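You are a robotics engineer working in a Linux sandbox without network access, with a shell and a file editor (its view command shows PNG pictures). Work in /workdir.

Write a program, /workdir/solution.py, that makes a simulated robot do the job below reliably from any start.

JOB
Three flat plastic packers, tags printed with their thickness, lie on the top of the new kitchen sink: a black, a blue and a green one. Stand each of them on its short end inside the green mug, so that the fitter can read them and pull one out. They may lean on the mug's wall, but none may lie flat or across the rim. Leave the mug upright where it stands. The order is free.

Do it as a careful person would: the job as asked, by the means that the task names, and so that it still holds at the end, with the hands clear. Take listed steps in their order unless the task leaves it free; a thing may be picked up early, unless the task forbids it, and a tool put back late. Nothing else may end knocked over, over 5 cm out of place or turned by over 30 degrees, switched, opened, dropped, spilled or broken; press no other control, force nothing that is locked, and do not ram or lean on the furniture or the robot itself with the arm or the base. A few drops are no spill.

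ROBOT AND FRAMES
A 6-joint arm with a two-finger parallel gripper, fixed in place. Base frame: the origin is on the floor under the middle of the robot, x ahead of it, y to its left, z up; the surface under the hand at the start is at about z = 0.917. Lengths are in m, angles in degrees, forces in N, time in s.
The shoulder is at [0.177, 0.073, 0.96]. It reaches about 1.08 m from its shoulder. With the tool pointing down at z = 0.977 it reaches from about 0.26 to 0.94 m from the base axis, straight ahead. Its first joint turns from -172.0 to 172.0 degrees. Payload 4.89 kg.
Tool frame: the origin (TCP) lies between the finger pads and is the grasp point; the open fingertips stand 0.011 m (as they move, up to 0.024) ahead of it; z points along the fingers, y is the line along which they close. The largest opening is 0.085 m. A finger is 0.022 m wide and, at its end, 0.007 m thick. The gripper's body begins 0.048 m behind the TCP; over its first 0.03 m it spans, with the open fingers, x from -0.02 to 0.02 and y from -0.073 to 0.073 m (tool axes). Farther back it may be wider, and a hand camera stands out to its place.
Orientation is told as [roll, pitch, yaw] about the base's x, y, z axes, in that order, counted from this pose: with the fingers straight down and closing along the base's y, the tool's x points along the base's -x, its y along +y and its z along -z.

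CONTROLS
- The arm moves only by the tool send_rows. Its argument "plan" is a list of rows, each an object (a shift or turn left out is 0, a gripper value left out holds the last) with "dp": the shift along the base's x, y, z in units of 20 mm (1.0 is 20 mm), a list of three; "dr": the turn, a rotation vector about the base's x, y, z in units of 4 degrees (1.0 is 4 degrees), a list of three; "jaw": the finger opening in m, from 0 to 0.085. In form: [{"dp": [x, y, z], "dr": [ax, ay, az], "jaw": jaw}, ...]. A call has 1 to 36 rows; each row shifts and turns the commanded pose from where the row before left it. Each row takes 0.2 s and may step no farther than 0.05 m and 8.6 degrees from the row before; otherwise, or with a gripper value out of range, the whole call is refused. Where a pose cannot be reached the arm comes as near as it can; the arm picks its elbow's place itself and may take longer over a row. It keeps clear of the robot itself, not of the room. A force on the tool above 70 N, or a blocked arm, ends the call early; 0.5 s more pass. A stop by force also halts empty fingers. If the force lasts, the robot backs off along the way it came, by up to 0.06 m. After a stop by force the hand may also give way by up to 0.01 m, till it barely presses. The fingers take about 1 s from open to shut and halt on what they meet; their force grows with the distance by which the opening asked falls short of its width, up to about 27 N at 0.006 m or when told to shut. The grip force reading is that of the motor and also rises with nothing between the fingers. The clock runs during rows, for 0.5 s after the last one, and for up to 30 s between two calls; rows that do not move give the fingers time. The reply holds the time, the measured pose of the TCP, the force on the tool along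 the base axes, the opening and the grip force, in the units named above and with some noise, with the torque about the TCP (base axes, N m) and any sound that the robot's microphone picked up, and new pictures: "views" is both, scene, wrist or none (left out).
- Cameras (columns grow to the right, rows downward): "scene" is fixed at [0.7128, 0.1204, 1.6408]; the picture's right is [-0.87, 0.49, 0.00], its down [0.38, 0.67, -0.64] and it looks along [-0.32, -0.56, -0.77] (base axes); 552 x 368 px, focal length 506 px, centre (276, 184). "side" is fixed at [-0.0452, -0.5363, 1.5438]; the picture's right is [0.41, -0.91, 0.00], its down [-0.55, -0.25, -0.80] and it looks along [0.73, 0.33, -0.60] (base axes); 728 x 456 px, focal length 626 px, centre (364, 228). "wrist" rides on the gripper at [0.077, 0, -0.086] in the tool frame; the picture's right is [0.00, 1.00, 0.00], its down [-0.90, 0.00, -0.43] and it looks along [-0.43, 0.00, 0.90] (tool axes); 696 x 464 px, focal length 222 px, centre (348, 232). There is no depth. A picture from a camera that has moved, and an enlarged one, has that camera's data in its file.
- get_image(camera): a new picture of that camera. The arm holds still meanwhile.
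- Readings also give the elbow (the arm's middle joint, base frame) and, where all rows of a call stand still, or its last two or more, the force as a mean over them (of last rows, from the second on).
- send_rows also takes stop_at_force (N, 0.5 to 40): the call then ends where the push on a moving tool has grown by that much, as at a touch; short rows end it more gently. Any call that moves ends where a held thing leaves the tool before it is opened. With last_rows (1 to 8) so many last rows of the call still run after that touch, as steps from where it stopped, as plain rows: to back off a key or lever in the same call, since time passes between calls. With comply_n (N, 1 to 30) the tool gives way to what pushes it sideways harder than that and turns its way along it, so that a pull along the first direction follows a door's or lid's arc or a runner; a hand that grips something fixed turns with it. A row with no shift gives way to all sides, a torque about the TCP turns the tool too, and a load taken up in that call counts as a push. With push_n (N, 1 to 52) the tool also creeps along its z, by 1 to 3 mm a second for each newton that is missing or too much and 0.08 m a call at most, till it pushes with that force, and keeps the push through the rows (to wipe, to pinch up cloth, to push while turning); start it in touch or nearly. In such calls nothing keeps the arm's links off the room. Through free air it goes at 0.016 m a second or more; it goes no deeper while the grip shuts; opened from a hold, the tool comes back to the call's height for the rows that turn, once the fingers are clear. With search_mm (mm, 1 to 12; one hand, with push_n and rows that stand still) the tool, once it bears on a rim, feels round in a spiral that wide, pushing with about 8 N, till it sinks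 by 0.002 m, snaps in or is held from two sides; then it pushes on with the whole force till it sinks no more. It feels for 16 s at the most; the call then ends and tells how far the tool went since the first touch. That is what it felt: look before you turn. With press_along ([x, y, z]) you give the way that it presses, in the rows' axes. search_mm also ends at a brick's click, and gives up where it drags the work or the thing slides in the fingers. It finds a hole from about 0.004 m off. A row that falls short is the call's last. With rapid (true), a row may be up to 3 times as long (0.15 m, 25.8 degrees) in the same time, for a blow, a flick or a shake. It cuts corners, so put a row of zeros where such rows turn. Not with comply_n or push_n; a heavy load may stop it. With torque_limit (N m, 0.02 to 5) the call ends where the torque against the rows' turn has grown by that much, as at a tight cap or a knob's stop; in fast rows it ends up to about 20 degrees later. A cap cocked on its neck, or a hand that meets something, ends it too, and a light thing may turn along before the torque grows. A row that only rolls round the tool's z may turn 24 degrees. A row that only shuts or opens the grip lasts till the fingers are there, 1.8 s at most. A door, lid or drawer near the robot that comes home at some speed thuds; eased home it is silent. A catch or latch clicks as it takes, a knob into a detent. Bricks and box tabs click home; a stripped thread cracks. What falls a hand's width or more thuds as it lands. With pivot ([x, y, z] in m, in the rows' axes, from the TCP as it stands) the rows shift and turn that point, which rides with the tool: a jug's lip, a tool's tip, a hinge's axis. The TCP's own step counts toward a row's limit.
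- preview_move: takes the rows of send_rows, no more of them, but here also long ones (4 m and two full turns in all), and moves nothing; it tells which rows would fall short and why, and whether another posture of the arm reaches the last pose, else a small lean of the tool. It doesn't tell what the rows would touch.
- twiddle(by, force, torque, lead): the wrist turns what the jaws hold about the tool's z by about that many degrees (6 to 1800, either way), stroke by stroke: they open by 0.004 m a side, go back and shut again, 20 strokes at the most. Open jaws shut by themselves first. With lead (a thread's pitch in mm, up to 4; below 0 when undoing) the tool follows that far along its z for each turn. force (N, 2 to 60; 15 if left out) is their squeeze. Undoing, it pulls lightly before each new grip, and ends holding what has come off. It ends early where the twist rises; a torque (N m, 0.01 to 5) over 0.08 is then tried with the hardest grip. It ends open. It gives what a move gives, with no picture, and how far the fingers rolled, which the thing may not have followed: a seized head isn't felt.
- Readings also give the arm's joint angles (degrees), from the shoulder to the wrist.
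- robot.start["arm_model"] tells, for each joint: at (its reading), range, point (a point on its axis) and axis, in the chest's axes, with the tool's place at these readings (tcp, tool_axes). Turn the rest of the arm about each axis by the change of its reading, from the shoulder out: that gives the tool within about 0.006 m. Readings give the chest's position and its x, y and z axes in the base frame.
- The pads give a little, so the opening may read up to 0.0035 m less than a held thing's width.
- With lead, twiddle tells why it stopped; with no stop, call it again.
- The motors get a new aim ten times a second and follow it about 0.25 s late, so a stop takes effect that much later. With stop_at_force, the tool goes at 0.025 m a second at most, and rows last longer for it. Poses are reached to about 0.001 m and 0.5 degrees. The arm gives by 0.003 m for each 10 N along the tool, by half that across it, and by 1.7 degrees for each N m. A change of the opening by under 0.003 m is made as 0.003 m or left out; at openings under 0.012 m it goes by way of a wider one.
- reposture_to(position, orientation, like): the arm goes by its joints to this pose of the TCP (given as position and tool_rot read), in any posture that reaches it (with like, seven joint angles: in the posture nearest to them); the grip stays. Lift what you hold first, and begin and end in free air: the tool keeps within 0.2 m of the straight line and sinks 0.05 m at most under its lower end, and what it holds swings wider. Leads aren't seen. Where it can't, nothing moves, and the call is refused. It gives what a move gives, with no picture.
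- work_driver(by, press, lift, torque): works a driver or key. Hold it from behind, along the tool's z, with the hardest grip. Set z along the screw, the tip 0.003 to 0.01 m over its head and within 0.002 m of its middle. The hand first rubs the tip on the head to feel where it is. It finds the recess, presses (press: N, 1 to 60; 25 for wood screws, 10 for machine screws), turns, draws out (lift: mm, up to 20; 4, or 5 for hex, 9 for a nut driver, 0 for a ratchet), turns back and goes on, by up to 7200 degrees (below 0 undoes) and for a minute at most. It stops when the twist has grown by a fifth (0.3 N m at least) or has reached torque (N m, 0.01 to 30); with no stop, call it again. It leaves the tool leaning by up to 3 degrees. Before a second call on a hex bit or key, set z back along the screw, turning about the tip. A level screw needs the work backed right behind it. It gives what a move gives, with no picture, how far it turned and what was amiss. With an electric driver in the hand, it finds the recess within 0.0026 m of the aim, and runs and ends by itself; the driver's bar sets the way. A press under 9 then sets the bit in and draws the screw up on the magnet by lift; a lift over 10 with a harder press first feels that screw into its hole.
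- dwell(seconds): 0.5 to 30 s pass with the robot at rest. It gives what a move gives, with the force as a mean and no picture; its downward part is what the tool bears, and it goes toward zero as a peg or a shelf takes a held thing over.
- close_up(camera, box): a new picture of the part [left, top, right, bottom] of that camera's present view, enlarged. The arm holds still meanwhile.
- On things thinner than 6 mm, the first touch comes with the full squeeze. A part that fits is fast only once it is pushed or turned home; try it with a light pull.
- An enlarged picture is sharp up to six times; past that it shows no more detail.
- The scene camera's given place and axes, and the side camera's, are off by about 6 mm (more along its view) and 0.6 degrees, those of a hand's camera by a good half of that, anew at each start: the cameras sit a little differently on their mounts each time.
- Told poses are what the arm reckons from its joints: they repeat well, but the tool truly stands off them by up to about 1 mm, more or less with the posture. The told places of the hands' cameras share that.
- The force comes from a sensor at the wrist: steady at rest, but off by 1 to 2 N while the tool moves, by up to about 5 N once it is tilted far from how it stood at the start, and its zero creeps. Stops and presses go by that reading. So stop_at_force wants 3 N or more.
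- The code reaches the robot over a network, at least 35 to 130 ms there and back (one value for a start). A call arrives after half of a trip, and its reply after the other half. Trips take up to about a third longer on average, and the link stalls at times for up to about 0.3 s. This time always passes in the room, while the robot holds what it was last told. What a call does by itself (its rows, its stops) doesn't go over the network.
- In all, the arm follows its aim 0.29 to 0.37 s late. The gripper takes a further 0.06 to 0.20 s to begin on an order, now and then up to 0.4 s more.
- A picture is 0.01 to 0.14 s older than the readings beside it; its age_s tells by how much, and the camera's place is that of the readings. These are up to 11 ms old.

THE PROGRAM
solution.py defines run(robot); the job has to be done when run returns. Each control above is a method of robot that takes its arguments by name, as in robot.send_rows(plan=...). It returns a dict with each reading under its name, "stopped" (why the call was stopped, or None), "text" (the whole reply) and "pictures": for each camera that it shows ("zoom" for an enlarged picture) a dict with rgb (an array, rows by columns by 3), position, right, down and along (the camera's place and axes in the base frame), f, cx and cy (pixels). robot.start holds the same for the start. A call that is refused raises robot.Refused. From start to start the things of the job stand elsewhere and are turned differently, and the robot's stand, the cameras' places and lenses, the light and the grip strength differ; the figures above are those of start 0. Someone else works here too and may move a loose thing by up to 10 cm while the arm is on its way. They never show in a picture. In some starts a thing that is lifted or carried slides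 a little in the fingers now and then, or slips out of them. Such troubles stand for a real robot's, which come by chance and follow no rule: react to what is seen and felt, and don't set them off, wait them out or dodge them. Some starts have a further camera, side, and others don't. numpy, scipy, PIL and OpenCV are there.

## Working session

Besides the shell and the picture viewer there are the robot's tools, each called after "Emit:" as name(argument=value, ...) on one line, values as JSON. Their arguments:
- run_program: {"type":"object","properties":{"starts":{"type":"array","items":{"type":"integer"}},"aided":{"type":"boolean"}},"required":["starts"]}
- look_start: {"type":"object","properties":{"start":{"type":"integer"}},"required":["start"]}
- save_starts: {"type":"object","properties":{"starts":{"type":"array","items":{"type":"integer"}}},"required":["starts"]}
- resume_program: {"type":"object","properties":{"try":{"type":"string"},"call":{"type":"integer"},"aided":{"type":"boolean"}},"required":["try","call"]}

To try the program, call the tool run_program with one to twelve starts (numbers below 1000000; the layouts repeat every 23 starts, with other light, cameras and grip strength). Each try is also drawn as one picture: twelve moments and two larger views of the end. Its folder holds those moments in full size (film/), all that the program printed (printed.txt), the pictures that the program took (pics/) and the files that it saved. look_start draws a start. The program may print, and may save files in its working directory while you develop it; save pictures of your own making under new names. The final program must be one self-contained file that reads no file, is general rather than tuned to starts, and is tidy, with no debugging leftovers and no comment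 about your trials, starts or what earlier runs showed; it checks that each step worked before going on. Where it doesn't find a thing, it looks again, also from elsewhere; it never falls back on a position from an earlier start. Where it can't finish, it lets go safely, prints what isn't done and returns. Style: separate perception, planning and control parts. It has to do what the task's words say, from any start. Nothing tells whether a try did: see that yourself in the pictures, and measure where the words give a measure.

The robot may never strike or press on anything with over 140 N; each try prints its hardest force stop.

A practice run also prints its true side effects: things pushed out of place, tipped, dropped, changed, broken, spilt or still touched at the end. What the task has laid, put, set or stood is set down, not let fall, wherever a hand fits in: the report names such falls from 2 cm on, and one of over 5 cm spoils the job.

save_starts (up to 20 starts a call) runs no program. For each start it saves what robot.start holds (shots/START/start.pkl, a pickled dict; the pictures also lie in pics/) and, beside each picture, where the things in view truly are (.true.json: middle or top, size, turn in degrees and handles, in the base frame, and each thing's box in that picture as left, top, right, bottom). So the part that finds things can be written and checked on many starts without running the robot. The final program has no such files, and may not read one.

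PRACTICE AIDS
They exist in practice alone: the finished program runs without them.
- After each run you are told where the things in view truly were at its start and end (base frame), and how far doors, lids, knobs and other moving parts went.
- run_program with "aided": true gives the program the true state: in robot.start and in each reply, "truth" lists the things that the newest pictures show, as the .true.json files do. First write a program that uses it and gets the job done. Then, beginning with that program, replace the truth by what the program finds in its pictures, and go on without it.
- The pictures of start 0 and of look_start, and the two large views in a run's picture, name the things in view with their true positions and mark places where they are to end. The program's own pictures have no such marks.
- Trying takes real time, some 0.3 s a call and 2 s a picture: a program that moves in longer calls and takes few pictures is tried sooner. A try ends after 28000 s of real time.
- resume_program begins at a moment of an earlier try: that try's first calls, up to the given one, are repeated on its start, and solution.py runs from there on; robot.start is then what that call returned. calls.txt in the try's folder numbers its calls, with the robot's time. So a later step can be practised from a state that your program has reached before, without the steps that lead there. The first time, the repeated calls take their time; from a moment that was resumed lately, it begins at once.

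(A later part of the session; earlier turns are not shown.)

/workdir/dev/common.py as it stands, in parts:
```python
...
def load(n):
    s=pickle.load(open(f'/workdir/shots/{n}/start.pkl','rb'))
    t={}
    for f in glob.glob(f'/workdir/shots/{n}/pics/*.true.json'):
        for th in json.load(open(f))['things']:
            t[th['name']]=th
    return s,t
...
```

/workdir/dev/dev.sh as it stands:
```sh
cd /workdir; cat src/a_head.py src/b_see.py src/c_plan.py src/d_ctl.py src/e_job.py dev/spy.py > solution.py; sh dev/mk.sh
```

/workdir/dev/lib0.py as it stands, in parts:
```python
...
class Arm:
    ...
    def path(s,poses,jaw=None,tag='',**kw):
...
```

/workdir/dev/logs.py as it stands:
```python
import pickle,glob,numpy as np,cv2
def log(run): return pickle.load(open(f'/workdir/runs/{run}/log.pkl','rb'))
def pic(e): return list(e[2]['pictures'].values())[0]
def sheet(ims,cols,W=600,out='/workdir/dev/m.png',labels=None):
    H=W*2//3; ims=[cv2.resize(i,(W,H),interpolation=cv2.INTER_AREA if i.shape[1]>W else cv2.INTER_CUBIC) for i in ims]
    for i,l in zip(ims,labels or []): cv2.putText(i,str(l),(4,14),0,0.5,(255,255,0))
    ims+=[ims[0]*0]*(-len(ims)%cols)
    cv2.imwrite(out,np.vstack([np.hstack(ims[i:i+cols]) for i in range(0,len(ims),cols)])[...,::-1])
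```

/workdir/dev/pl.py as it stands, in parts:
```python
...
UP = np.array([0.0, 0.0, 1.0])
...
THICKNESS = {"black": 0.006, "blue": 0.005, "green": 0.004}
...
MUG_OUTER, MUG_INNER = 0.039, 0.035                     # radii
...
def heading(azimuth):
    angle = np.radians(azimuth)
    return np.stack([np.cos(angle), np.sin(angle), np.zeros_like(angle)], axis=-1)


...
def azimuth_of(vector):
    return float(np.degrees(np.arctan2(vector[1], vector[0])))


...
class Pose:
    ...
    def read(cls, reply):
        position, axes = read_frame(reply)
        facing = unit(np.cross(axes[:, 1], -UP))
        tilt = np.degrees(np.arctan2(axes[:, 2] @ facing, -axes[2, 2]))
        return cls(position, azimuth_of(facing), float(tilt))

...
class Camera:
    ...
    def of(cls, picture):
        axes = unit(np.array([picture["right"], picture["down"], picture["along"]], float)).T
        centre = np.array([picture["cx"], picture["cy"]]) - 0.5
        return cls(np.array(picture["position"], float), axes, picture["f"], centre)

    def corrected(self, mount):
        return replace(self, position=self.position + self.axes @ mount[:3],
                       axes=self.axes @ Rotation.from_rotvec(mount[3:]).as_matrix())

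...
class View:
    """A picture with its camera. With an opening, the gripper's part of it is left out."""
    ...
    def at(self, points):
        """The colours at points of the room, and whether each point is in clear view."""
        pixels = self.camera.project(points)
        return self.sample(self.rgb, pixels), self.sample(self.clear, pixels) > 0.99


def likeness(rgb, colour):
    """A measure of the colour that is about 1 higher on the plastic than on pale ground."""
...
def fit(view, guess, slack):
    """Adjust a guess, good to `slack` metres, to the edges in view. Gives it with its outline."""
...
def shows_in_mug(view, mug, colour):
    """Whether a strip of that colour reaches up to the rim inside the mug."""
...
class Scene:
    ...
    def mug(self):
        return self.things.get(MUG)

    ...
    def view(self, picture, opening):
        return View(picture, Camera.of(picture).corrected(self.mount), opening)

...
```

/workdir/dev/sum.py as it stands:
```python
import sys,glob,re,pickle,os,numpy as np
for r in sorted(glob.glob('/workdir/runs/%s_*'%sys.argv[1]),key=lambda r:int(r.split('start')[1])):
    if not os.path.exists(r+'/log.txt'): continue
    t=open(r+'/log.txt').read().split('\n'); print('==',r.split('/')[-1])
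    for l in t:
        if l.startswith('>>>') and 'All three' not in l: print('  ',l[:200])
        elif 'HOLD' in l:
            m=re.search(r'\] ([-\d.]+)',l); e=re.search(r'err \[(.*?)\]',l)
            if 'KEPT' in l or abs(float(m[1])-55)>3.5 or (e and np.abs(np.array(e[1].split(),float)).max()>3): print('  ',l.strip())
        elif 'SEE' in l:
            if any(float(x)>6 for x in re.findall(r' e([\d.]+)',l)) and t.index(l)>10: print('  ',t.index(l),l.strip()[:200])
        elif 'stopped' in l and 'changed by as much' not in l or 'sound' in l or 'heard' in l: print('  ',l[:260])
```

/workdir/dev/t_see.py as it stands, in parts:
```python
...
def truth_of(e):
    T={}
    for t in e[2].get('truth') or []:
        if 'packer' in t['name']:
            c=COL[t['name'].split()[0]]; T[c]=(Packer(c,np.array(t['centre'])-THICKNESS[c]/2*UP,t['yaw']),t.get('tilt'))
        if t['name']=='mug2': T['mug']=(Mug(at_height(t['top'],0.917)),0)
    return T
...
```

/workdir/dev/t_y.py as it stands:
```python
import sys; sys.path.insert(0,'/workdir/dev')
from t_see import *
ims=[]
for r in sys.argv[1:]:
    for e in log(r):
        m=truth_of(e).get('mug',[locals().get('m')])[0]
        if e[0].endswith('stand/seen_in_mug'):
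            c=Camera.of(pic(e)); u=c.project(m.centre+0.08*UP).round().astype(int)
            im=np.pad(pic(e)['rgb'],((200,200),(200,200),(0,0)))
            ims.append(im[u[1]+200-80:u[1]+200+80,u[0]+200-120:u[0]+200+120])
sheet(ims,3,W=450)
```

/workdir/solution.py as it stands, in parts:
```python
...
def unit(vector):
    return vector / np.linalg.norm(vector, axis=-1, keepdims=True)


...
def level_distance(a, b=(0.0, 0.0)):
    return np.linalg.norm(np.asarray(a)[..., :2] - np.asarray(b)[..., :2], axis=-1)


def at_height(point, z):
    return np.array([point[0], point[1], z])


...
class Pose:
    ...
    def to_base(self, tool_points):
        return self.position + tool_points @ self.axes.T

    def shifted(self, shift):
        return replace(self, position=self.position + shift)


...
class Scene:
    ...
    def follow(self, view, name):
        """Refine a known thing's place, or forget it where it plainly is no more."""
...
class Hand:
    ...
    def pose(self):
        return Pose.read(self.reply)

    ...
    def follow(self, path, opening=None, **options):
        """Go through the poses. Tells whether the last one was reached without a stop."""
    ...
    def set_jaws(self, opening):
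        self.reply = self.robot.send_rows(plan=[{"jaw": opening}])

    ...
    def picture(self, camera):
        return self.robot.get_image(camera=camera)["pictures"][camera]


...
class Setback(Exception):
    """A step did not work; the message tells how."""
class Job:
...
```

```bash
cd /workdir && cat > dev/t_x.py <<'E'
import sys,re; sys.path.insert(0,'/workdir/dev')
from t_see import *
np.set_printoptions(suppress=True,linewidth=220)
for r in ('007_start10','007_start5','007_start14','007_start8'):
    L=log(r); m=pickle.load(open(f'/workdir/runs/{r}/mount.pkl','rb')); o=''; T={}
    for e in L:
        T.update(truth_of(e))
        if e[0].endswith('seen_in_mug'): last=e
    e=last
    v=View(pic(e),Camera.of(pic(e)).corrected(m),0.085); mug=fit(v,T['mug'][0],0.005)[0]
    facing = azimuth_of(v.camera.position - mug.centre)
    band = np.array([[mug.centre + (MUG_INNER - 0.003) * heading(facing + 180 + turn) + height * UP for height in np.linspace(0.078, 0.090, 5)] for turn in np.arange(-75, 76, 5)])
    rgb,_=v.at(band); st=ndimage.uniform_filter1d(rgb.mean(1),3,axis=0)+1; print(r,st[st.min(1).argmax()]); st*=200/st[st.min(1).argmax()]
    print(st.T.round().astype(int)); print(likeness(st,'blue').round(1))
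E
python3 dev/t_x.py
```

```text
007_start10 [78.86339 78.04951 71.45324]
[[201 200 196 190 183 178 159 123  81  72  85 104 108 110 112 113 114 113 113 112 107 100  90  83  82  91 104 114 119 118 117]
 [200 200 196 191 184 180 161 125  83  73  86 105 109 111 114 115 116 116 115 114 110 103  94  88  87  94 105 113 117 116 114]
 [200 200 197 193 186 181 162 125  80  72  88 111 117 119 121 122 123 122 123 122 119 110  96  86  85  92 105 115 120 118 117]]
[0.  0.  0.  0.  0.  0.  0.  0.  0.  0.  0.1 0.2 0.2 0.2 0.2 0.2 0.2 0.2 0.2 0.2 0.3 0.2 0.1 0.  0.  0.  0.  0.  0.  0.  0. ]
007_start5 [55.970295 58.386196 60.210644]
[[220 224 224 223 216 206 183 155 132 120 122 128 133 131 132 133 133 134 136 138 138 111  80  65  80 110 139 169 192 199 200]
 [202 204 204 202 196 186 165 141 121 113 118 125 130 129 129 130 130 132 134 136 135 119 100  88  95 115 141 170 192 199 200]
 [169 174 175 175 170 163 146 126 111 107 115 126 134 134 133 133 133 134 136 137 135 110  80  65  80 110 139 169 190 198 200]]
[0.  0.  0.  0.  0.  0.  0.  0.  0.  0.  0.  0.  0.  0.1 0.  0.  0.  0.  0.  0.  0.  0.  0.  0.  0.  0.  0.  0.  0.  0.  0. ]
007_start14 [66.43538 65.47524 64.38408]
[[200 198 195 192 183 168 145 122 105 102 106 112 112 112 111 112 112 113 113 112  98  79  64  69  89 117 145 164 173 176 178]
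 [200 197 192 189 180 166 145 124 110 110 115 122 121 120 120 120 120 120 121 120 108  87  71  74  97 128 159 180 189 193 196]
 [200 199 196 194 187 174 154 133 120 126 138 148 147 146 146 146 146 146 147 150 142 117  92  88 114 152 188 213 224 226 227]]
[0.  0.  0.  0.  0.1 0.1 0.2 0.2 0.3 0.4 0.5 0.6 0.6 0.6 0.6 0.6 0.6 0.6 0.6 0.7 0.8 0.8 0.7 0.5 0.5 0.5 0.5 0.5 0.5 0.5 0.5]
007_start8 [69.53413  68.077934 61.299923]
[[200 200 198 195 187 171 145 116  94  89  93 102 106 106 107 108 109 108 107 105  98  82  68  66  84 110 136 153 161 162 160]
 [200 200 199 195 188 171 145 117  96  91  96 104 108 108 109 110 111 110 109 107  99  83  69  67  86 112 139 156 164 164 162]
 [200 200 200 197 191 174 147 118  97  95 104 116 120 121 121 123 123 122 120 118 108  88  70  68  89 119 149 168 176 176 174]]
[0.  0.  0.  0.  0.  0.1 0.  0.  0.  0.1 0.3 0.3 0.3 0.3 0.3 0.3 0.3 0.3 0.3 0.3 0.2 0.2 0.1 0.  0.1 0.2 0.2 0.2 0.2 0.2 0.2]
```

```bash
cd /workdir && cat > dev/ed.py <<'E'
def sub(path,old,new):
    s=open(path).read(); assert s.count(old)==1,(path,old[:60],s.count(old)); open(path,'w').write(s.replace(old,new))
def between(path,a,b,new):
    s=open(path).read(); i=s.index(a); j=s.index(b,i) if b else len(s); open(path,'w').write(s[:i]+new+s[j:])
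A,B,C,D,J=['/workdir/src/%s.py'%n for n in('a_head','b_see','c_plan','d_ctl','e_job')]
E
PYTHONPATH=dev python3 - <<'E'
from ed import *
between(B,"def shows_in_mug(","# --- The things' places",'''def shows_in_mug(view, mug, colour):
    """Whether a strip of that colour reaches up to the rim before the mug's far wall."""
    turns = np.arange(-75.0, 76.0, 5.0)
    wall = (MUG_INNER - 0.003) * heading(azimuth_of(mug.centre - view.camera.position) + turns)
    rgb, clear = view.at(mug.centre + wall[:, None] + np.outer(np.linspace(0.078, 0.090, 5), UP))
    strips = ndimage.uniform_filter1d(rgb.mean(1), 3, axis=0) + 1
    strips *= 200 / strips[strips.min(1).argmax()]      # the palest glaze counts as white
    shows = {name: likeness(strips, name) > 0.95 for name in ("green", "blue")}
    shows["black"] = (strips.mean(1) < 160) & (np.abs(turns) < 45) & ~shows["green"] & ~shows["blue"]
    return clear.mean() > 0.9 and ndimage.binary_erosion(shows[colour], np.ones(7)).any()


''')
E
sh dev/dev.sh; cat > dev/t_in.py <<'E'
import sys,re; sys.path.insert(0,'/workdir/dev')
from t_see import *
for r in sorted(os.listdir('/workdir/runs')):
    if r[:3] not in sys.argv[1:] or not os.path.exists(f'/workdir/runs/{r}/log.pkl'): continue
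    L=log(r); m=pickle.load(open(f'/workdir/runs/{r}/mount.pkl','rb')); o=''; T={}
    for e in L:
        T.update(truth_of(e))
        if e[0].endswith('seen_in_mug'):
            v=View(pic(e),Camera.of(pic(e)).corrected(m),0.085); mug=fit(v,T['mug'][0],0.005)[0]
            o+=' %s |'%[c for c in THICKNESS if shows_in_mug(v,mug,c)]
    print(r[4:],o)
E
python3 dev/t_in.py 006 007
```

```text
start0  ['green'] | ['blue'] | ['black'] |
start6  ['green'] | ['blue'] | ['black'] |
start1  ['green'] | ['blue'] | ['black'] |
start10  ['green'] | ['blue'] | ['black'] |
start11  ['green'] | ['blue'] | ['black'] |
start14  ['green'] | ['blue'] | ['black'] | ['black'] |
start15  ['green'] | ['blue'] | ['black'] |
start20  ['green'] | ['blue'] | ['black'] |
start5  ['green'] | ['blue'] | ['black'] |
start7  ['green'] | ['blue'] | ['black'] |
start8  ['green'] | ['blue'] | ['black'] |
start9  ['green'] | ['blue'] | ['black'] |
```

Emit:
run_program(starts=[13,2,3,4,12,16,17,18,19,21,22,14], aided=true)

```text
start 13: the program ran to its end; ended at 199 s after 97 calls; force stops 0; side effects: none; picture: runs/008_start13/film.png
truly, at the start (base frame, m): six millimetre packer middle [0.549, -0.384, 0.92], turned 67.0 degrees; mug2 top [0.62, -0.444, 0.924], turned -56.0 degrees; five millimetre packer middle [0.405, -0.333, 0.919], turned -30.0 degrees; four millimetre packer middle [0.434, -0.257, 0.919], turned 2.0 degrees; mug middle [0.629, -0.459, 0.964], turned -56.0 degrees
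truly, at the end (base frame, m): six millimetre packer middle [0.622, -0.445, 0.971], turned -33.0 degrees; mug2 top [0.62, -0.444, 0.924], turned -56.0 degrees; five millimetre packer middle [0.629, -0.451, 0.972], turned 147.0 degrees; four millimetre packer middle [0.635, -0.454, 0.972], turned -32.0 degrees; mug middle [0.629, -0.459, 0.964], turned -56.0 degrees
85.3 Setback (blue): it slipped out of the fingers
199.0 All three packers stand in the mug.

start 2: the program ran to its end; ended at 168 s after 81 calls; force stops 0; side effects: none; picture: runs/008_start2/film.png
truly, at the start (base frame, m): six millimetre packer middle [0.514, -0.397, 0.92], turned -30.0 degrees; mug2 top [0.681, -0.415, 0.924], turned 95.0 degrees; five millimetre packer middle [0.501, -0.264, 0.919], turned -135.0 degrees; four millimetre packer middle [0.45, -0.189, 0.919], turned -168.0 degrees; hood visor middle [0.311, -0.703, 1.557], slid to 0.0 (shut 0.0, open 0.15)
truly, at the end (base frame, m): six millimetre packer middle [0.684, -0.415, 0.971], turned 148.0 degrees; mug2 top [0.681, -0.415, 0.924], turned 95.0 degrees; five millimetre packer middle [0.691, -0.421, 0.972], turned -32.0 degrees; four millimetre packer middle [0.697, -0.424, 0.972], turned 147.0 degrees; mug middle [0.68, -0.397, 0.964], turned 95.0 degrees
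truly, parts that move: hood visor slides from 0 (shut) to 150 (open) mm: 0 at the start, 0 to 0 on the way, 0 at the end
167.4 All three packers stand in the mug.

start 3: the program ran to its end; ended at 166 s after 84 calls; force stops 0; side effects: none; picture: runs/008_start3/film.png
truly, at the start (base frame, m): six millimetre packer middle [0.532, -0.286, 0.92], turned 130.0 degrees; mug2 top [0.617, -0.512, 0.924], turned -36.0 degrees; five millimetre packer middle [0.487, -0.343, 0.919], turned 103.0 degrees; four millimetre packer middle [0.518, -0.208, 0.919], turned 140.0 degrees
truly, at the end (base frame, m): six millimetre packer middle [0.619, -0.514, 0.971], turned 144.0 degrees; mug2 top [0.617, -0.512, 0.924], turned -36.0 degrees; five millimetre packer middle [0.627, -0.519, 0.972], turned -36.0 degrees; four millimetre packer middle [0.632, -0.524, 0.973], turned 144.0 degrees; mug middle [0.631, -0.522, 0.964], turned -36.0 degrees
121.4 Setback (black): it is not where it was
166.3 All three packers stand in the mug.

start 4: the program ran to its end; ended at 158 s after 80 calls; force stops 0; side effects: none; picture: runs/008_start4/film.png
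truly, at the start (base frame, m): six millimetre packer middle [0.404, -0.299, 0.92], turned -126.0 degrees; mug2 top [0.621, -0.434, 0.924], turned 174.0 degrees; five millimetre packer middle [0.439, -0.371, 0.919], turned -154.0 degrees; four millimetre packer middle [0.514, -0.257, 0.919], turned 139.0 degrees; mug middle [0.603, -0.432, 0.964], turned 174.0 degrees; bar handle middle [0.785, -0.167, 1.43], turned -134.0 degrees
truly, at the end (base frame, m): six millimetre packer middle [0.625, -0.437, 0.972], turned 149.0 degrees; mug2 top [0.621, -0.434, 0.924], turned 174.0 degrees; five millimetre packer middle [0.632, -0.441, 0.972], turned 148.0 degrees; four millimetre packer middle [0.636, -0.444, 0.972], turned 149.0 degrees; mug middle [0.603, -0.432, 0.964], turned 174.0 degrees
158.0 All three packers stand in the mug.

start 12: the program ran to its end; ended at 172 s after 81 calls; force stops 0; side effects: none; picture: runs/008_start12/film.png
truly, at the start (base frame, m): six millimetre packer middle [0.576, -0.452, 0.92], turned -117.0 degrees; five millimetre packer middle [0.672, -0.382, 0.919], turned -148.0 degrees; four millimetre packer middle [0.552, -0.316, 0.919], turned 59.0 degrees
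truly, at the end (base frame, m): six millimetre packer middle [0.778, -0.49, 0.972], turned 151.0 degrees; mug2 top [0.775, -0.489, 0.924], turned -114.0 degrees; five millimetre packer middle [0.784, -0.494, 0.972], turned -29.0 degrees; four millimetre packer middle [0.792, -0.498, 0.973], turned 151.0 degrees; mug middle [0.768, -0.506, 0.964], turned -114.0 degrees
171.6 All three packers stand in the mug.

start 16: the program ran to its end; ended at 172 s after 81 calls; force stops 0; side effects: none; picture: runs/008_start16/film.png
truly, at the start (base frame, m): six millimetre packer middle [0.615, -0.288, 0.92], turned -92.0 degrees; mug2 top [0.644, -0.447, 0.924], turned 83.0 degrees; five millimetre packer middle [0.581, -0.199, 0.919], turned -139.0 degrees; four millimetre packer middle [0.472, -0.27, 0.919], turned 134.0 degrees
truly, at the end (base frame, m): six millimetre packer middle [0.647, -0.45, 0.972], turned 145.0 degrees; mug2 top [0.644, -0.447, 0.924], turned 83.0 degrees; five millimetre packer middle [0.655, -0.454, 0.973], turned -36.0 degrees; four millimetre packer middle [0.66, -0.458, 0.973], turned 145.0 degrees; mug middle [0.647, -0.43, 0.964], turned 83.0 degrees
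171.7 All three packers stand in the mug.

start 17: the program ran to its end; ended at 170 s after 82 calls; force stops 0; side effects: none; picture: runs/008_start17/film.png
truly, at the start (base frame, m): six millimetre packer middle [0.541, -0.479, 0.92], turned 114.0 degrees; mug2 top [0.643, -0.583, 0.924], turned 61.0 degrees; five millimetre packer middle [0.462, -0.39, 0.919], turned -148.0 degrees; four millimetre packer middle [0.487, -0.298, 0.919], turned 140.0 degrees
truly, at the end (base frame, m): six millimetre packer middle [0.646, -0.585, 0.972], turned -42.0 degrees; mug2 top [0.643, -0.583, 0.924], turned 61.0 degrees; five millimetre packer middle [0.653, -0.591, 0.972], turned 138.0 degrees; four millimetre packer middle [0.658, -0.596, 0.973], turned 138.0 degrees; mug middle [0.652, -0.567, 0.964], turned 61.0 degrees
170.3 All three packers stand in the mug.

start 18: the program ran to its end; ended at 245 s after 117 calls; force stops 0; side effects: none; picture: runs/008_start18/film.png
truly, at the start (base frame, m): six millimetre packer middle [0.524, -0.401, 0.92], turned -136.0 degrees; mug2 top [0.717, -0.468, 0.924], turned -153.0 degrees; five millimetre packer middle [0.474, -0.336, 0.919], turned 32.0 degrees; four millimetre packer middle [0.475, -0.258, 0.919], turned 28.0 degrees; hood visor middle [0.346, -0.738, 1.557], slid to 0.0 (shut 0.0, open 0.15)
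truly, at the end (base frame, m): six millimetre packer middle [0.718, -0.47, 0.971], turned -31.0 degrees; mug2 top [0.717, -0.468, 0.924], turned -153.0 degrees; five millimetre packer middle [0.728, -0.475, 0.972], turned -31.0 degrees; four millimetre packer middle [0.733, -0.478, 0.973], turned 149.0 degrees; mug middle [0.701, -0.476, 0.964], turned -153.0 degrees
truly, parts that move: hood visor slides from 0 (shut) to 150 (open) mm: 0 at the start, 0 to 0 on the way, 0 at the end
142.2 Setback (black): stopped in row 5: the held thing left the tool; the commanded pose is now the measured one
168.0 Setback (black): it slipped out of the fingers
182.1 Setback (black): it is not where it was
245.2 All three packers stand in the mug.

start 19: the program ran to its end; ended at 183 s after 82 calls; force stops 0; side effects: none; picture: runs/008_start19/film.png
truly, at the start (base frame, m): six millimetre packer middle [0.615, -0.306, 0.92], turned -34.0 degrees; mug2 top [0.74, -0.423, 0.924], turned 125.0 degrees; five millimetre packer middle [0.605, -0.451, 0.919], turned -171.0 degrees; four millimetre packer middle [0.527, -0.358, 0.919], turned 62.0 degrees; mug middle [0.729, -0.408, 0.964], turned 125.0 degrees
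truly, at the end (base frame, m): six millimetre packer middle [0.742, -0.424, 0.971], turned 150.0 degrees; mug2 top [0.74, -0.423, 0.924], turned 125.0 degrees; five millimetre packer middle [0.749, -0.43, 0.972], turned -31.0 degrees; four millimetre packer middle [0.756, -0.432, 0.972], turned 149.0 degrees; mug middle [0.729, -0.408, 0.964], turned 125.0 degrees
182.8 All three packers stand in the mug.

start 21: the program ran to its end; ended at 261 s after 118 calls; force stops 0; side effects: none; picture: runs/008_start21/film.png
truly, at the start (base frame, m): six millimetre packer middle [0.655, -0.346, 0.92], turned 61.0 degrees; mug2 top [0.683, -0.503, 0.924], turned -119.0 degrees; five millimetre packer middle [0.499, -0.411, 0.919], turned 136.0 degrees; four millimetre packer middle [0.483, -0.231, 0.919], turned -100.0 degrees; mug middle [0.674, -0.519, 0.964], turned -119.0 degrees
truly, at the end (base frame, m): six millimetre packer middle [0.69, -0.509, 0.973], turned -37.0 degrees; mug2 top [0.683, -0.503, 0.924], turned -119.0 degrees; five millimetre packer middle [0.698, -0.514, 0.973], turned -37.0 degrees; four millimetre packer middle [0.702, -0.517, 0.973], turned -37.0 degrees; mug middle [0.674, -0.519, 0.964], turned -119.0 degrees
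66.6 Setback (green): it does not show in the mug
260.6 Not seen standing in the mug: green

start 22: the program ran to its end; ended at 174 s after 81 calls; force stops 0; side effects: none; picture: runs/008_start22/film.png
truly, at the start (base frame, m): six millimetre packer middle [0.57, -0.532, 0.92], turned 158.0 degrees; mug2 top [0.702, -0.489, 0.924], turned -67.0 degrees; five millimetre packer middle [0.414, -0.346, 0.919], turned 137.0 degrees; four millimetre packer middle [0.486, -0.271, 0.919], turned -178.0 degrees
truly, at the end (base frame, m): six millimetre packer middle [0.704, -0.49, 0.971], turned -33.0 degrees; mug2 top [0.702, -0.489, 0.924], turned -67.0 degrees; five millimetre packer middle [0.711, -0.496, 0.972], turned 147.0 degrees; four millimetre packer middle [0.719, -0.5, 0.973], turned -33.0 degrees; mug middle [0.708, -0.506, 0.964], turned -67.0 degrees
174.0 All three packers stand in the mug.

start 14: the program ran to its end; ended at 206 s after 102 calls; force stops 0; side effects: none; picture: runs/008_start14/film.png
truly, at the start (base frame, m): six millimetre packer middle [0.595, -0.392, 0.92], turned 42.0 degrees; five millimetre packer middle [0.554, -0.315, 0.919], turned -47.0 degrees; four millimetre packer middle [0.438, -0.292, 0.919], turned -73.0 degrees
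truly, at the end (base frame, m): six millimetre packer middle [0.704, -0.525, 0.972], turned -37.0 degrees; mug2 top [0.702, -0.522, 0.924], turned -26.0 degrees; five millimetre packer middle [0.712, -0.531, 0.973], turned -37.0 degrees; four millimetre packer middle [0.718, -0.535, 0.973], turned -37.0 degrees; mug middle [0.718, -0.53, 0.964], turned -26.0 degrees
26.7 Setback (green): it is not where it was
30.9 Setback (green): it is not where it was
97.7 Setback (blue): it slipped out of the fingers
205.8 All three packers stand in the mug.
```

```bash
cd /workdir; python3 dev/sum.py 008 | cut -c1-200; grep -n "picture\|SEE\|>>>\|HOLD" runs/008_start21/log.txt | sed -n 8,30p | cut -c1-200; grep -n "picture\|SEE\|>>>\|HOLD" runs/008_start14/log.txt | sed -n 1,16p | cut -c1-200; python3 dev/t_y.py 008_start21 008_start13
```

```text
== 008_start2
== 008_start3
   >>> Setback (black): it is not where it was
== 008_start4
   HOLD  [25.1  0.3 41.7] 63.9 sk0.3 err [-1.1  1.4 -1.1] tilt 0 vs 1.3
   HOLD  [25.1  0.1 41.9] 63.8 sk0.1 err [ 0.9 -0.7 -1.7] tilt 89 vs 90.3
   HOLD  [25.1  0.2 42.1] 63.6 sk0.1 err [ 1.5 -0.4 -1.5] tilt 89 vs 90.3
== 008_start12
== 008_start13
   42 pick send_ 5 85.3 [0.3677, -0.3098, 0.968] [0.3, 35.0, 150.5] F [0.3, 1.6, -0.2] w 0.0205 0.1 stopped in row 5: the held thing left the tool; the commanded pose is now the measured one 
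   >>> Setback (blue): it slipped out of the fingers
   HOLD  [17.6  0.4 51.1] 47.7 sk-0.5 err [ 2.  -0.  -1.7] tilt 91 vs 93.8
   HOLD  [17.8  0.6 51. ] 48.3 sk-0.3 err [ 1.8 -0.5 -2. ] tilt 88 vs 89.4
== 008_start14
   11 SEE mug(old)[ 0.7012 -0.5197] e2.4; green[ 0.4551 -0.2306]107.4 e20.5; blue[ 0.5538 -0.3146]132.8 e0.5; black(old)[ 0.595  -0.3915]41.9 e0.5
   >>> Setback (green): it is not where it was
   >>> Setback (green): it is not where it was
   47 pick send_ 5 97.7 [0.5848, -0.3479, 0.9677] [0.1, 34.9, -47.1] F [-0.8, -0.8, -0.7] w 0.02 0.0 stopped in row 5: the held thing left the tool; the commanded pose is now the measured one 
   >>> Setback (blue): it slipped out of the fingers
   HOLD  [19.4  0.2 49.3] 50.4 sk-0.0 err [ 0.1  0.1 -0.1] tilt 93 vs 93.3
   HOLD  [22.6  0.3 51.7] 50.9 sk0.0 err [ 0.2  0.1 -0.1] tilt 89 vs 89.7
== 008_start16
   HOLD  [19.9 -0.  49. ] 51.2 sk-0.1 err [ 0.  -0.4  0.4] tilt 94 vs 93.9
   HOLD  [19.9 -0.  49.1] 51.2 sk-0.0 err [-0.2 -0.4  0.3] tilt 90 vs 90.1
== 008_start17
== 008_start18
   HOLD  [18.2 -0.4 49.2] 49.8 sk0.1 err [ 1.  -1.3 -0.2] tilt 90 vs 92.7
   HOLD  [18.4 -0.5 49.1] 50.2 sk-0.1 err [ 1.  -1.2 -1.2] tilt 88 vs 89.5
   68 carry send_ 26 142.2 [0.5376, -0.3539, 0.9976] [0.0, 17.9, 27.1] F [0.3, -1.8, -0.6] w 0.0202 0.0 stopped in row 5: the held thing left the tool; the commanded pose is now the measured one 
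   >>> Setback (black): stopped in row 5: the held thing left the tool; the commanded pose is now the measured one
   82 pick send_ 5 168.0 [0.555, -0.3593, 0.9684] [-0.3, 35.4, 40.1] F [0.7, -1.4, -0.6] w 0.0205 0.1 stopped in row 5: the held thing left the tool; the commanded pose is now the measured one 
   >>> Setback (black): it slipped out of the fingers
   >>> Setback (black): it is not where it was
   HOLD  [20.  -1.1 50.2] 50.9 sk0.6 err [ 1.4 -0.9 -0.4] tilt 90 vs 91.8
   HOLD  [19.9 -1.1 50.3] 51.2 sk0.6 err [ 1.  -1.8 -0.5] tilt 88 vs 89.9
== 008_start19
== 008_start21
   >>> Setback (green): it does not show in the mug
   >>> Not seen standing in the mug: green
== 008_start22
   HOLD  [19.9  0.2 48.7] 50.7 sk-0.2 err [-0.7  0.4  0.2] tilt 4 vs 4.3
   HOLD  [19.9  0.2 48.8] 50.6 sk-0.2 err [-0.   0.1 -0.6] tilt 90 vs 90.1
   HOLD  [19.9  0.2 48.9] 50.6 sk-0.2 err [-0.6 -0.2  0.2] tilt 89 vs 90.1
   HOLD  [19.9  0.1 48.7] 50.3 sk-0.1 err [-0.7 -0.1  0.1] tilt 93 vs 93.6
   HOLD  [19.9  0.1 48.8] 50.4 sk-0.2 err [ 0.1  0.4 -0.4] tilt 89 vs 89.9
12:      SEE mug(old)[ 0.6837 -0.5002] e2.8; green[ 0.4832 -0.2308]80.5 e0.3; blue(old)[ 0.4998 -0.4101]136.0 e1.2; black[ 0.6565 -0.344 ]61.6 e2.5
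15:11 pick/look_again/look picture 4
16:      SEE mug(old)[ 0.6837 -0.5002] e2.8; green[ 0.4831 -0.2308]80.4 e0.3; blue(old)[ 0.4998 -0.4101]136.0 e1.2; black(old)[ 0.6565 -0.344 ]61.6 e2.5
23:18 pick/check_hold picture 5
24:      HOLD  [20.5  1.3 46.6] 54.1 sk-0.6 err [ 0.7 -0.3 -0.5] tilt 0 vs 1.1
26:20 carry/check_hold picture 6
27:      SEE mug[ 0.6837 -0.5002] e2.8
28:      HOLD  [20.5  1.1 46.7] 54.0 sk-0.7 err [ 0.5 -0.4 -0.3] tilt 89 vs 89.8
30:22 carry/check_hold picture 7
31:      SEE mug[ 0.6828 -0.5035] e0.5
32:      HOLD  [20.5  1.2 46.8] 54.1 sk-0.6 err [ 1.3 -0.2  0.1] tilt 89 vs 90.1
40:30 stand/seen_in_mug picture 8
41:      SEE mug[ 0.6825 -0.5031] e0.5
42:>>> Setback (green): it does not show in the mug
45:33 account_for_missing/overview/look_from/look picture 9
46:      SEE mug[ 0.6825 -0.5031] e0.5; green:LOST; blue[ 0.5    -0.4104]136.2 e1.2; black[ 0.6558 -0.3447]61.9 e1.5
48:35 account_for_missing/look_into_mug/look_from/look picture 10
49:      SEE mug[ 0.6821 -0.5026] e1.0; green:LOST; blue(old)[ 0.5    -0.4104]136.2 e1.2; black(old)[ 0.6558 -0.3447]61.9 e1.5
50:36 account_for_missing/look_into_mug/seen_in_mug picture 11
51:      SEE mug[ 0.6821 -0.5026] e1.0
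53:38 pick/look_again/look picture 12
54:      SEE mug(old)[ 0.6821 -0.5026] e1.0; green:LOST; blue[ 0.4987 -0.41  ]136.0 e1.1; black[ 0.6533 -0.3448]61.9 e2.1
57:41 pick/look_again/look picture 13
2:2 survey/overview/look_from/look picture 0
3:      SEE mug[ 0.6979 -0.5201] e4.5; green[ 0.4359 -0.2913]106.9 e2.2; blue[ 0.553  -0.3147]132.7 e1.0; black[ 0.593  -0.3921]41.5 e2.0
5:4 survey/look_from/look picture 1
6:      SEE mug[ 0.7003 -0.5221] e1.7; green[ 0.4366 -0.2905]107.0 e2.0; blue[ 0.5543 -0.3144]132.8 e0.6; black[ 0.5959 -0.3913]41.4 e1.1
8:6 survey/look_from/look picture 2
9:      SEE mug[ 0.7032 -0.5245] e2.8; green[ 0.4376 -0.2921]106.9 e0.4; blue[ 0.5553 -0.316 ]132.7 e1.7; black[ 0.5959 -0.3941]41.8 e2.3
11:8 pick/look_again/look picture 3
12:      SEE mug(old)[ 0.7012 -0.5197] e2.4; green[ 0.4551 -0.2306]107.4 e20.5; blue[ 0.5538 -0.3146]132.8 e0.5; black(old)[ 0.595  -0.3915]41.9 e0.5
13:>>> Setback (green): it is not where it was
16:11 pick/look_again/look picture 4
17:      SEE mug(old)[ 0.7012 -0.5197] e2.4; green[ 0.4611 -0.2113]107.9 e0.3; blue(old)[ 0.5538 -0.3146]132.8 e0.5; black(old)[ 0.595  -0.3915]41.9 e0.5
18:>>> Setback (green): it is not where it was
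21:14 pick/look_again/look picture 5
22:      SEE mug(old)[ 0.7012 -0.5197] e2.4; green[ 0.4611 -0.211 ]107.8 e0.1; blue(old)[ 0.5538 -0.3146]132.8 e0.5; black(old)[ 0.595  -0.3915]41.9 e0.5
25:17 pick/look_again/look picture 6
26:      SEE mug(old)[ 0.7012 -0.5197] e2.4; green[ 0.4611 -0.2114]107.8 e0.4; blue(old)[ 0.5538 -0.3146]132.8 e0.5; black(old)[ 0.595  -0.3915]41.9 e0.5
```

View /workdir/dev/m.png

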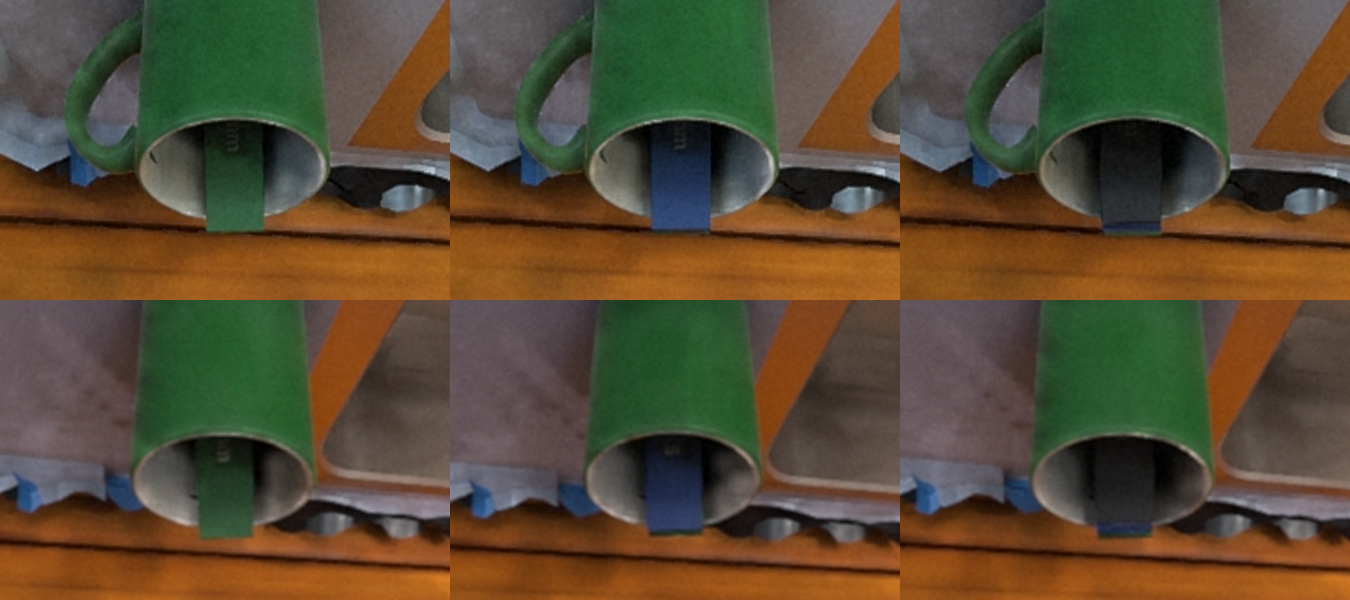

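```bash
cd /workdir && cat > dev/t_x.py <<'E'
import sys,re; sys.path.insert(0,'/workdir/dev')
from t_see import *
np.set_printoptions(suppress=True,linewidth=220)
R={}
for r in sorted(os.listdir('/workdir/runs')):
    if r[:3] not in ('006','007','008'): continue
    L=log(r); m=pickle.load(open(f'/workdir/runs/{r}/mount.pkl','rb')); T={}; k=0
    for e in L:
        T.update(truth_of(e))
        if not e[0].endswith('stand/seen_in_mug'): continue
        v=View(pic(e),Camera.of(pic(e)).corrected(m),0.085); mug=fit(v,T['mug'][0],0.005)[0]
        turns = np.arange(-75.0, 76.0, 5.0)
        wall = (MUG_INNER - 0.003) * heading(azimuth_of(mug.centre - v.camera.position) + turns)
        rgb, clear = v.at(mug.centre + wall[:, None] + np.outer(np.linspace(0.078, 0.090, 5), UP))
        raw = ndimage.uniform_filter1d(rgb.mean(1), 3, axis=0) + 1
        pal=raw[raw.min(1).argmax()]; f=lambda x:ndimage.minimum_filter1d(x,7)[3:-3].max()
        row=[]
        for st in (raw*200/pal,raw*200/pal.mean()):
            row+=[f(likeness(st,'green')),f(likeness(st,'blue'))]
        R.setdefault(k,[]).append(row+[-f(-(raw*200/pal).mean(1))]); k+=1
for k,v in R.items(): print(k,len(v)); print(np.percentile(v,[0,5,50,95,100],axis=0).round(2).T)
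E
python3 dev/t_x.py
```

```text
0 24
[[  0.86   0.95   1.     1.     1.  ]
 [  0.     0.     0.     0.35   0.46]
 [  0.97   0.97   1.     1.     1.  ]
 [  0.     0.     0.     0.33   0.36]
 [ 80.45  96.17 117.43 124.24 131.81]]
1 24
[[  0.     0.     0.     0.     0.  ]
 [  1.2    1.25   1.36   1.55   1.6 ]
 [  0.     0.     0.     0.     0.  ]
 [  1.17   1.17   1.3    1.53   1.57]
 [ 99.62 124.44 149.   167.32 168.4 ]]
2 24
[[  0.     0.     0.     0.     0.02]
 [  0.     0.     0.23   0.48   0.51]
 [  0.     0.     0.     0.01   0.02]
 [  0.     0.     0.08   0.45   0.5 ]
 [ 60.78  96.24 113.06 131.66 137.05]]
```

```bash
cd /workdir && PYTHONPATH=dev python3 - <<'E'
from ed import *
sub(B,'''    shows = {name: likeness(strips, name) > 0.95 for name in ("green", "blue")}
''','''    shows = {"green": likeness(strips, "green") > 0.5, "blue": likeness(strips, "blue") > 0.85}
''')
E
cat > dev/drop.py <<'E'

# test harness: let each packer fall once on the way to the mug
_take=Job.take; _dropped=set()
def _take2(self,route,opening=None):
    if route is not None and self.hold is not None and self.hold.colour not in _dropped and level_distance(route.path[-1].to_base(self.hold.foot),self.scene.mug.centre)<0.01:
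        _dropped.add(self.hold.colour)
        rng=np.random.default_rng(int(abs(self.hand.pose.position[0])*1e4)); want=rng.uniform(*DROP)
        feet=np.array([p.to_base(self.hold.foot) for p in route.path]); d=level_distance(feet,self.scene.mug.centre)+10*(feet[-1,2]-feet[:,2]>0.002)
        k=int(np.argmin(np.abs(d-want))); p=route.path[k]; p=p.shifted((want-d[k])*unit(at_height(feet[0]-feet[-1],0)))
        self.hand.follow(route.path[:k]+[p]); self.hand.set_jaws(0.04); self.hand.set_jaws(0.02); self.hand.picture('scene')
        raise Setback('TEST DROP at %.3f'%want)
    return _take(self,route,opening)
Job.take=_take2
E
sh dev/dev.sh; cat dev/drop.py >> solution.py; echo "DROP=(0.0,0.14)" >> solution.py
```

```text
(no output)
```

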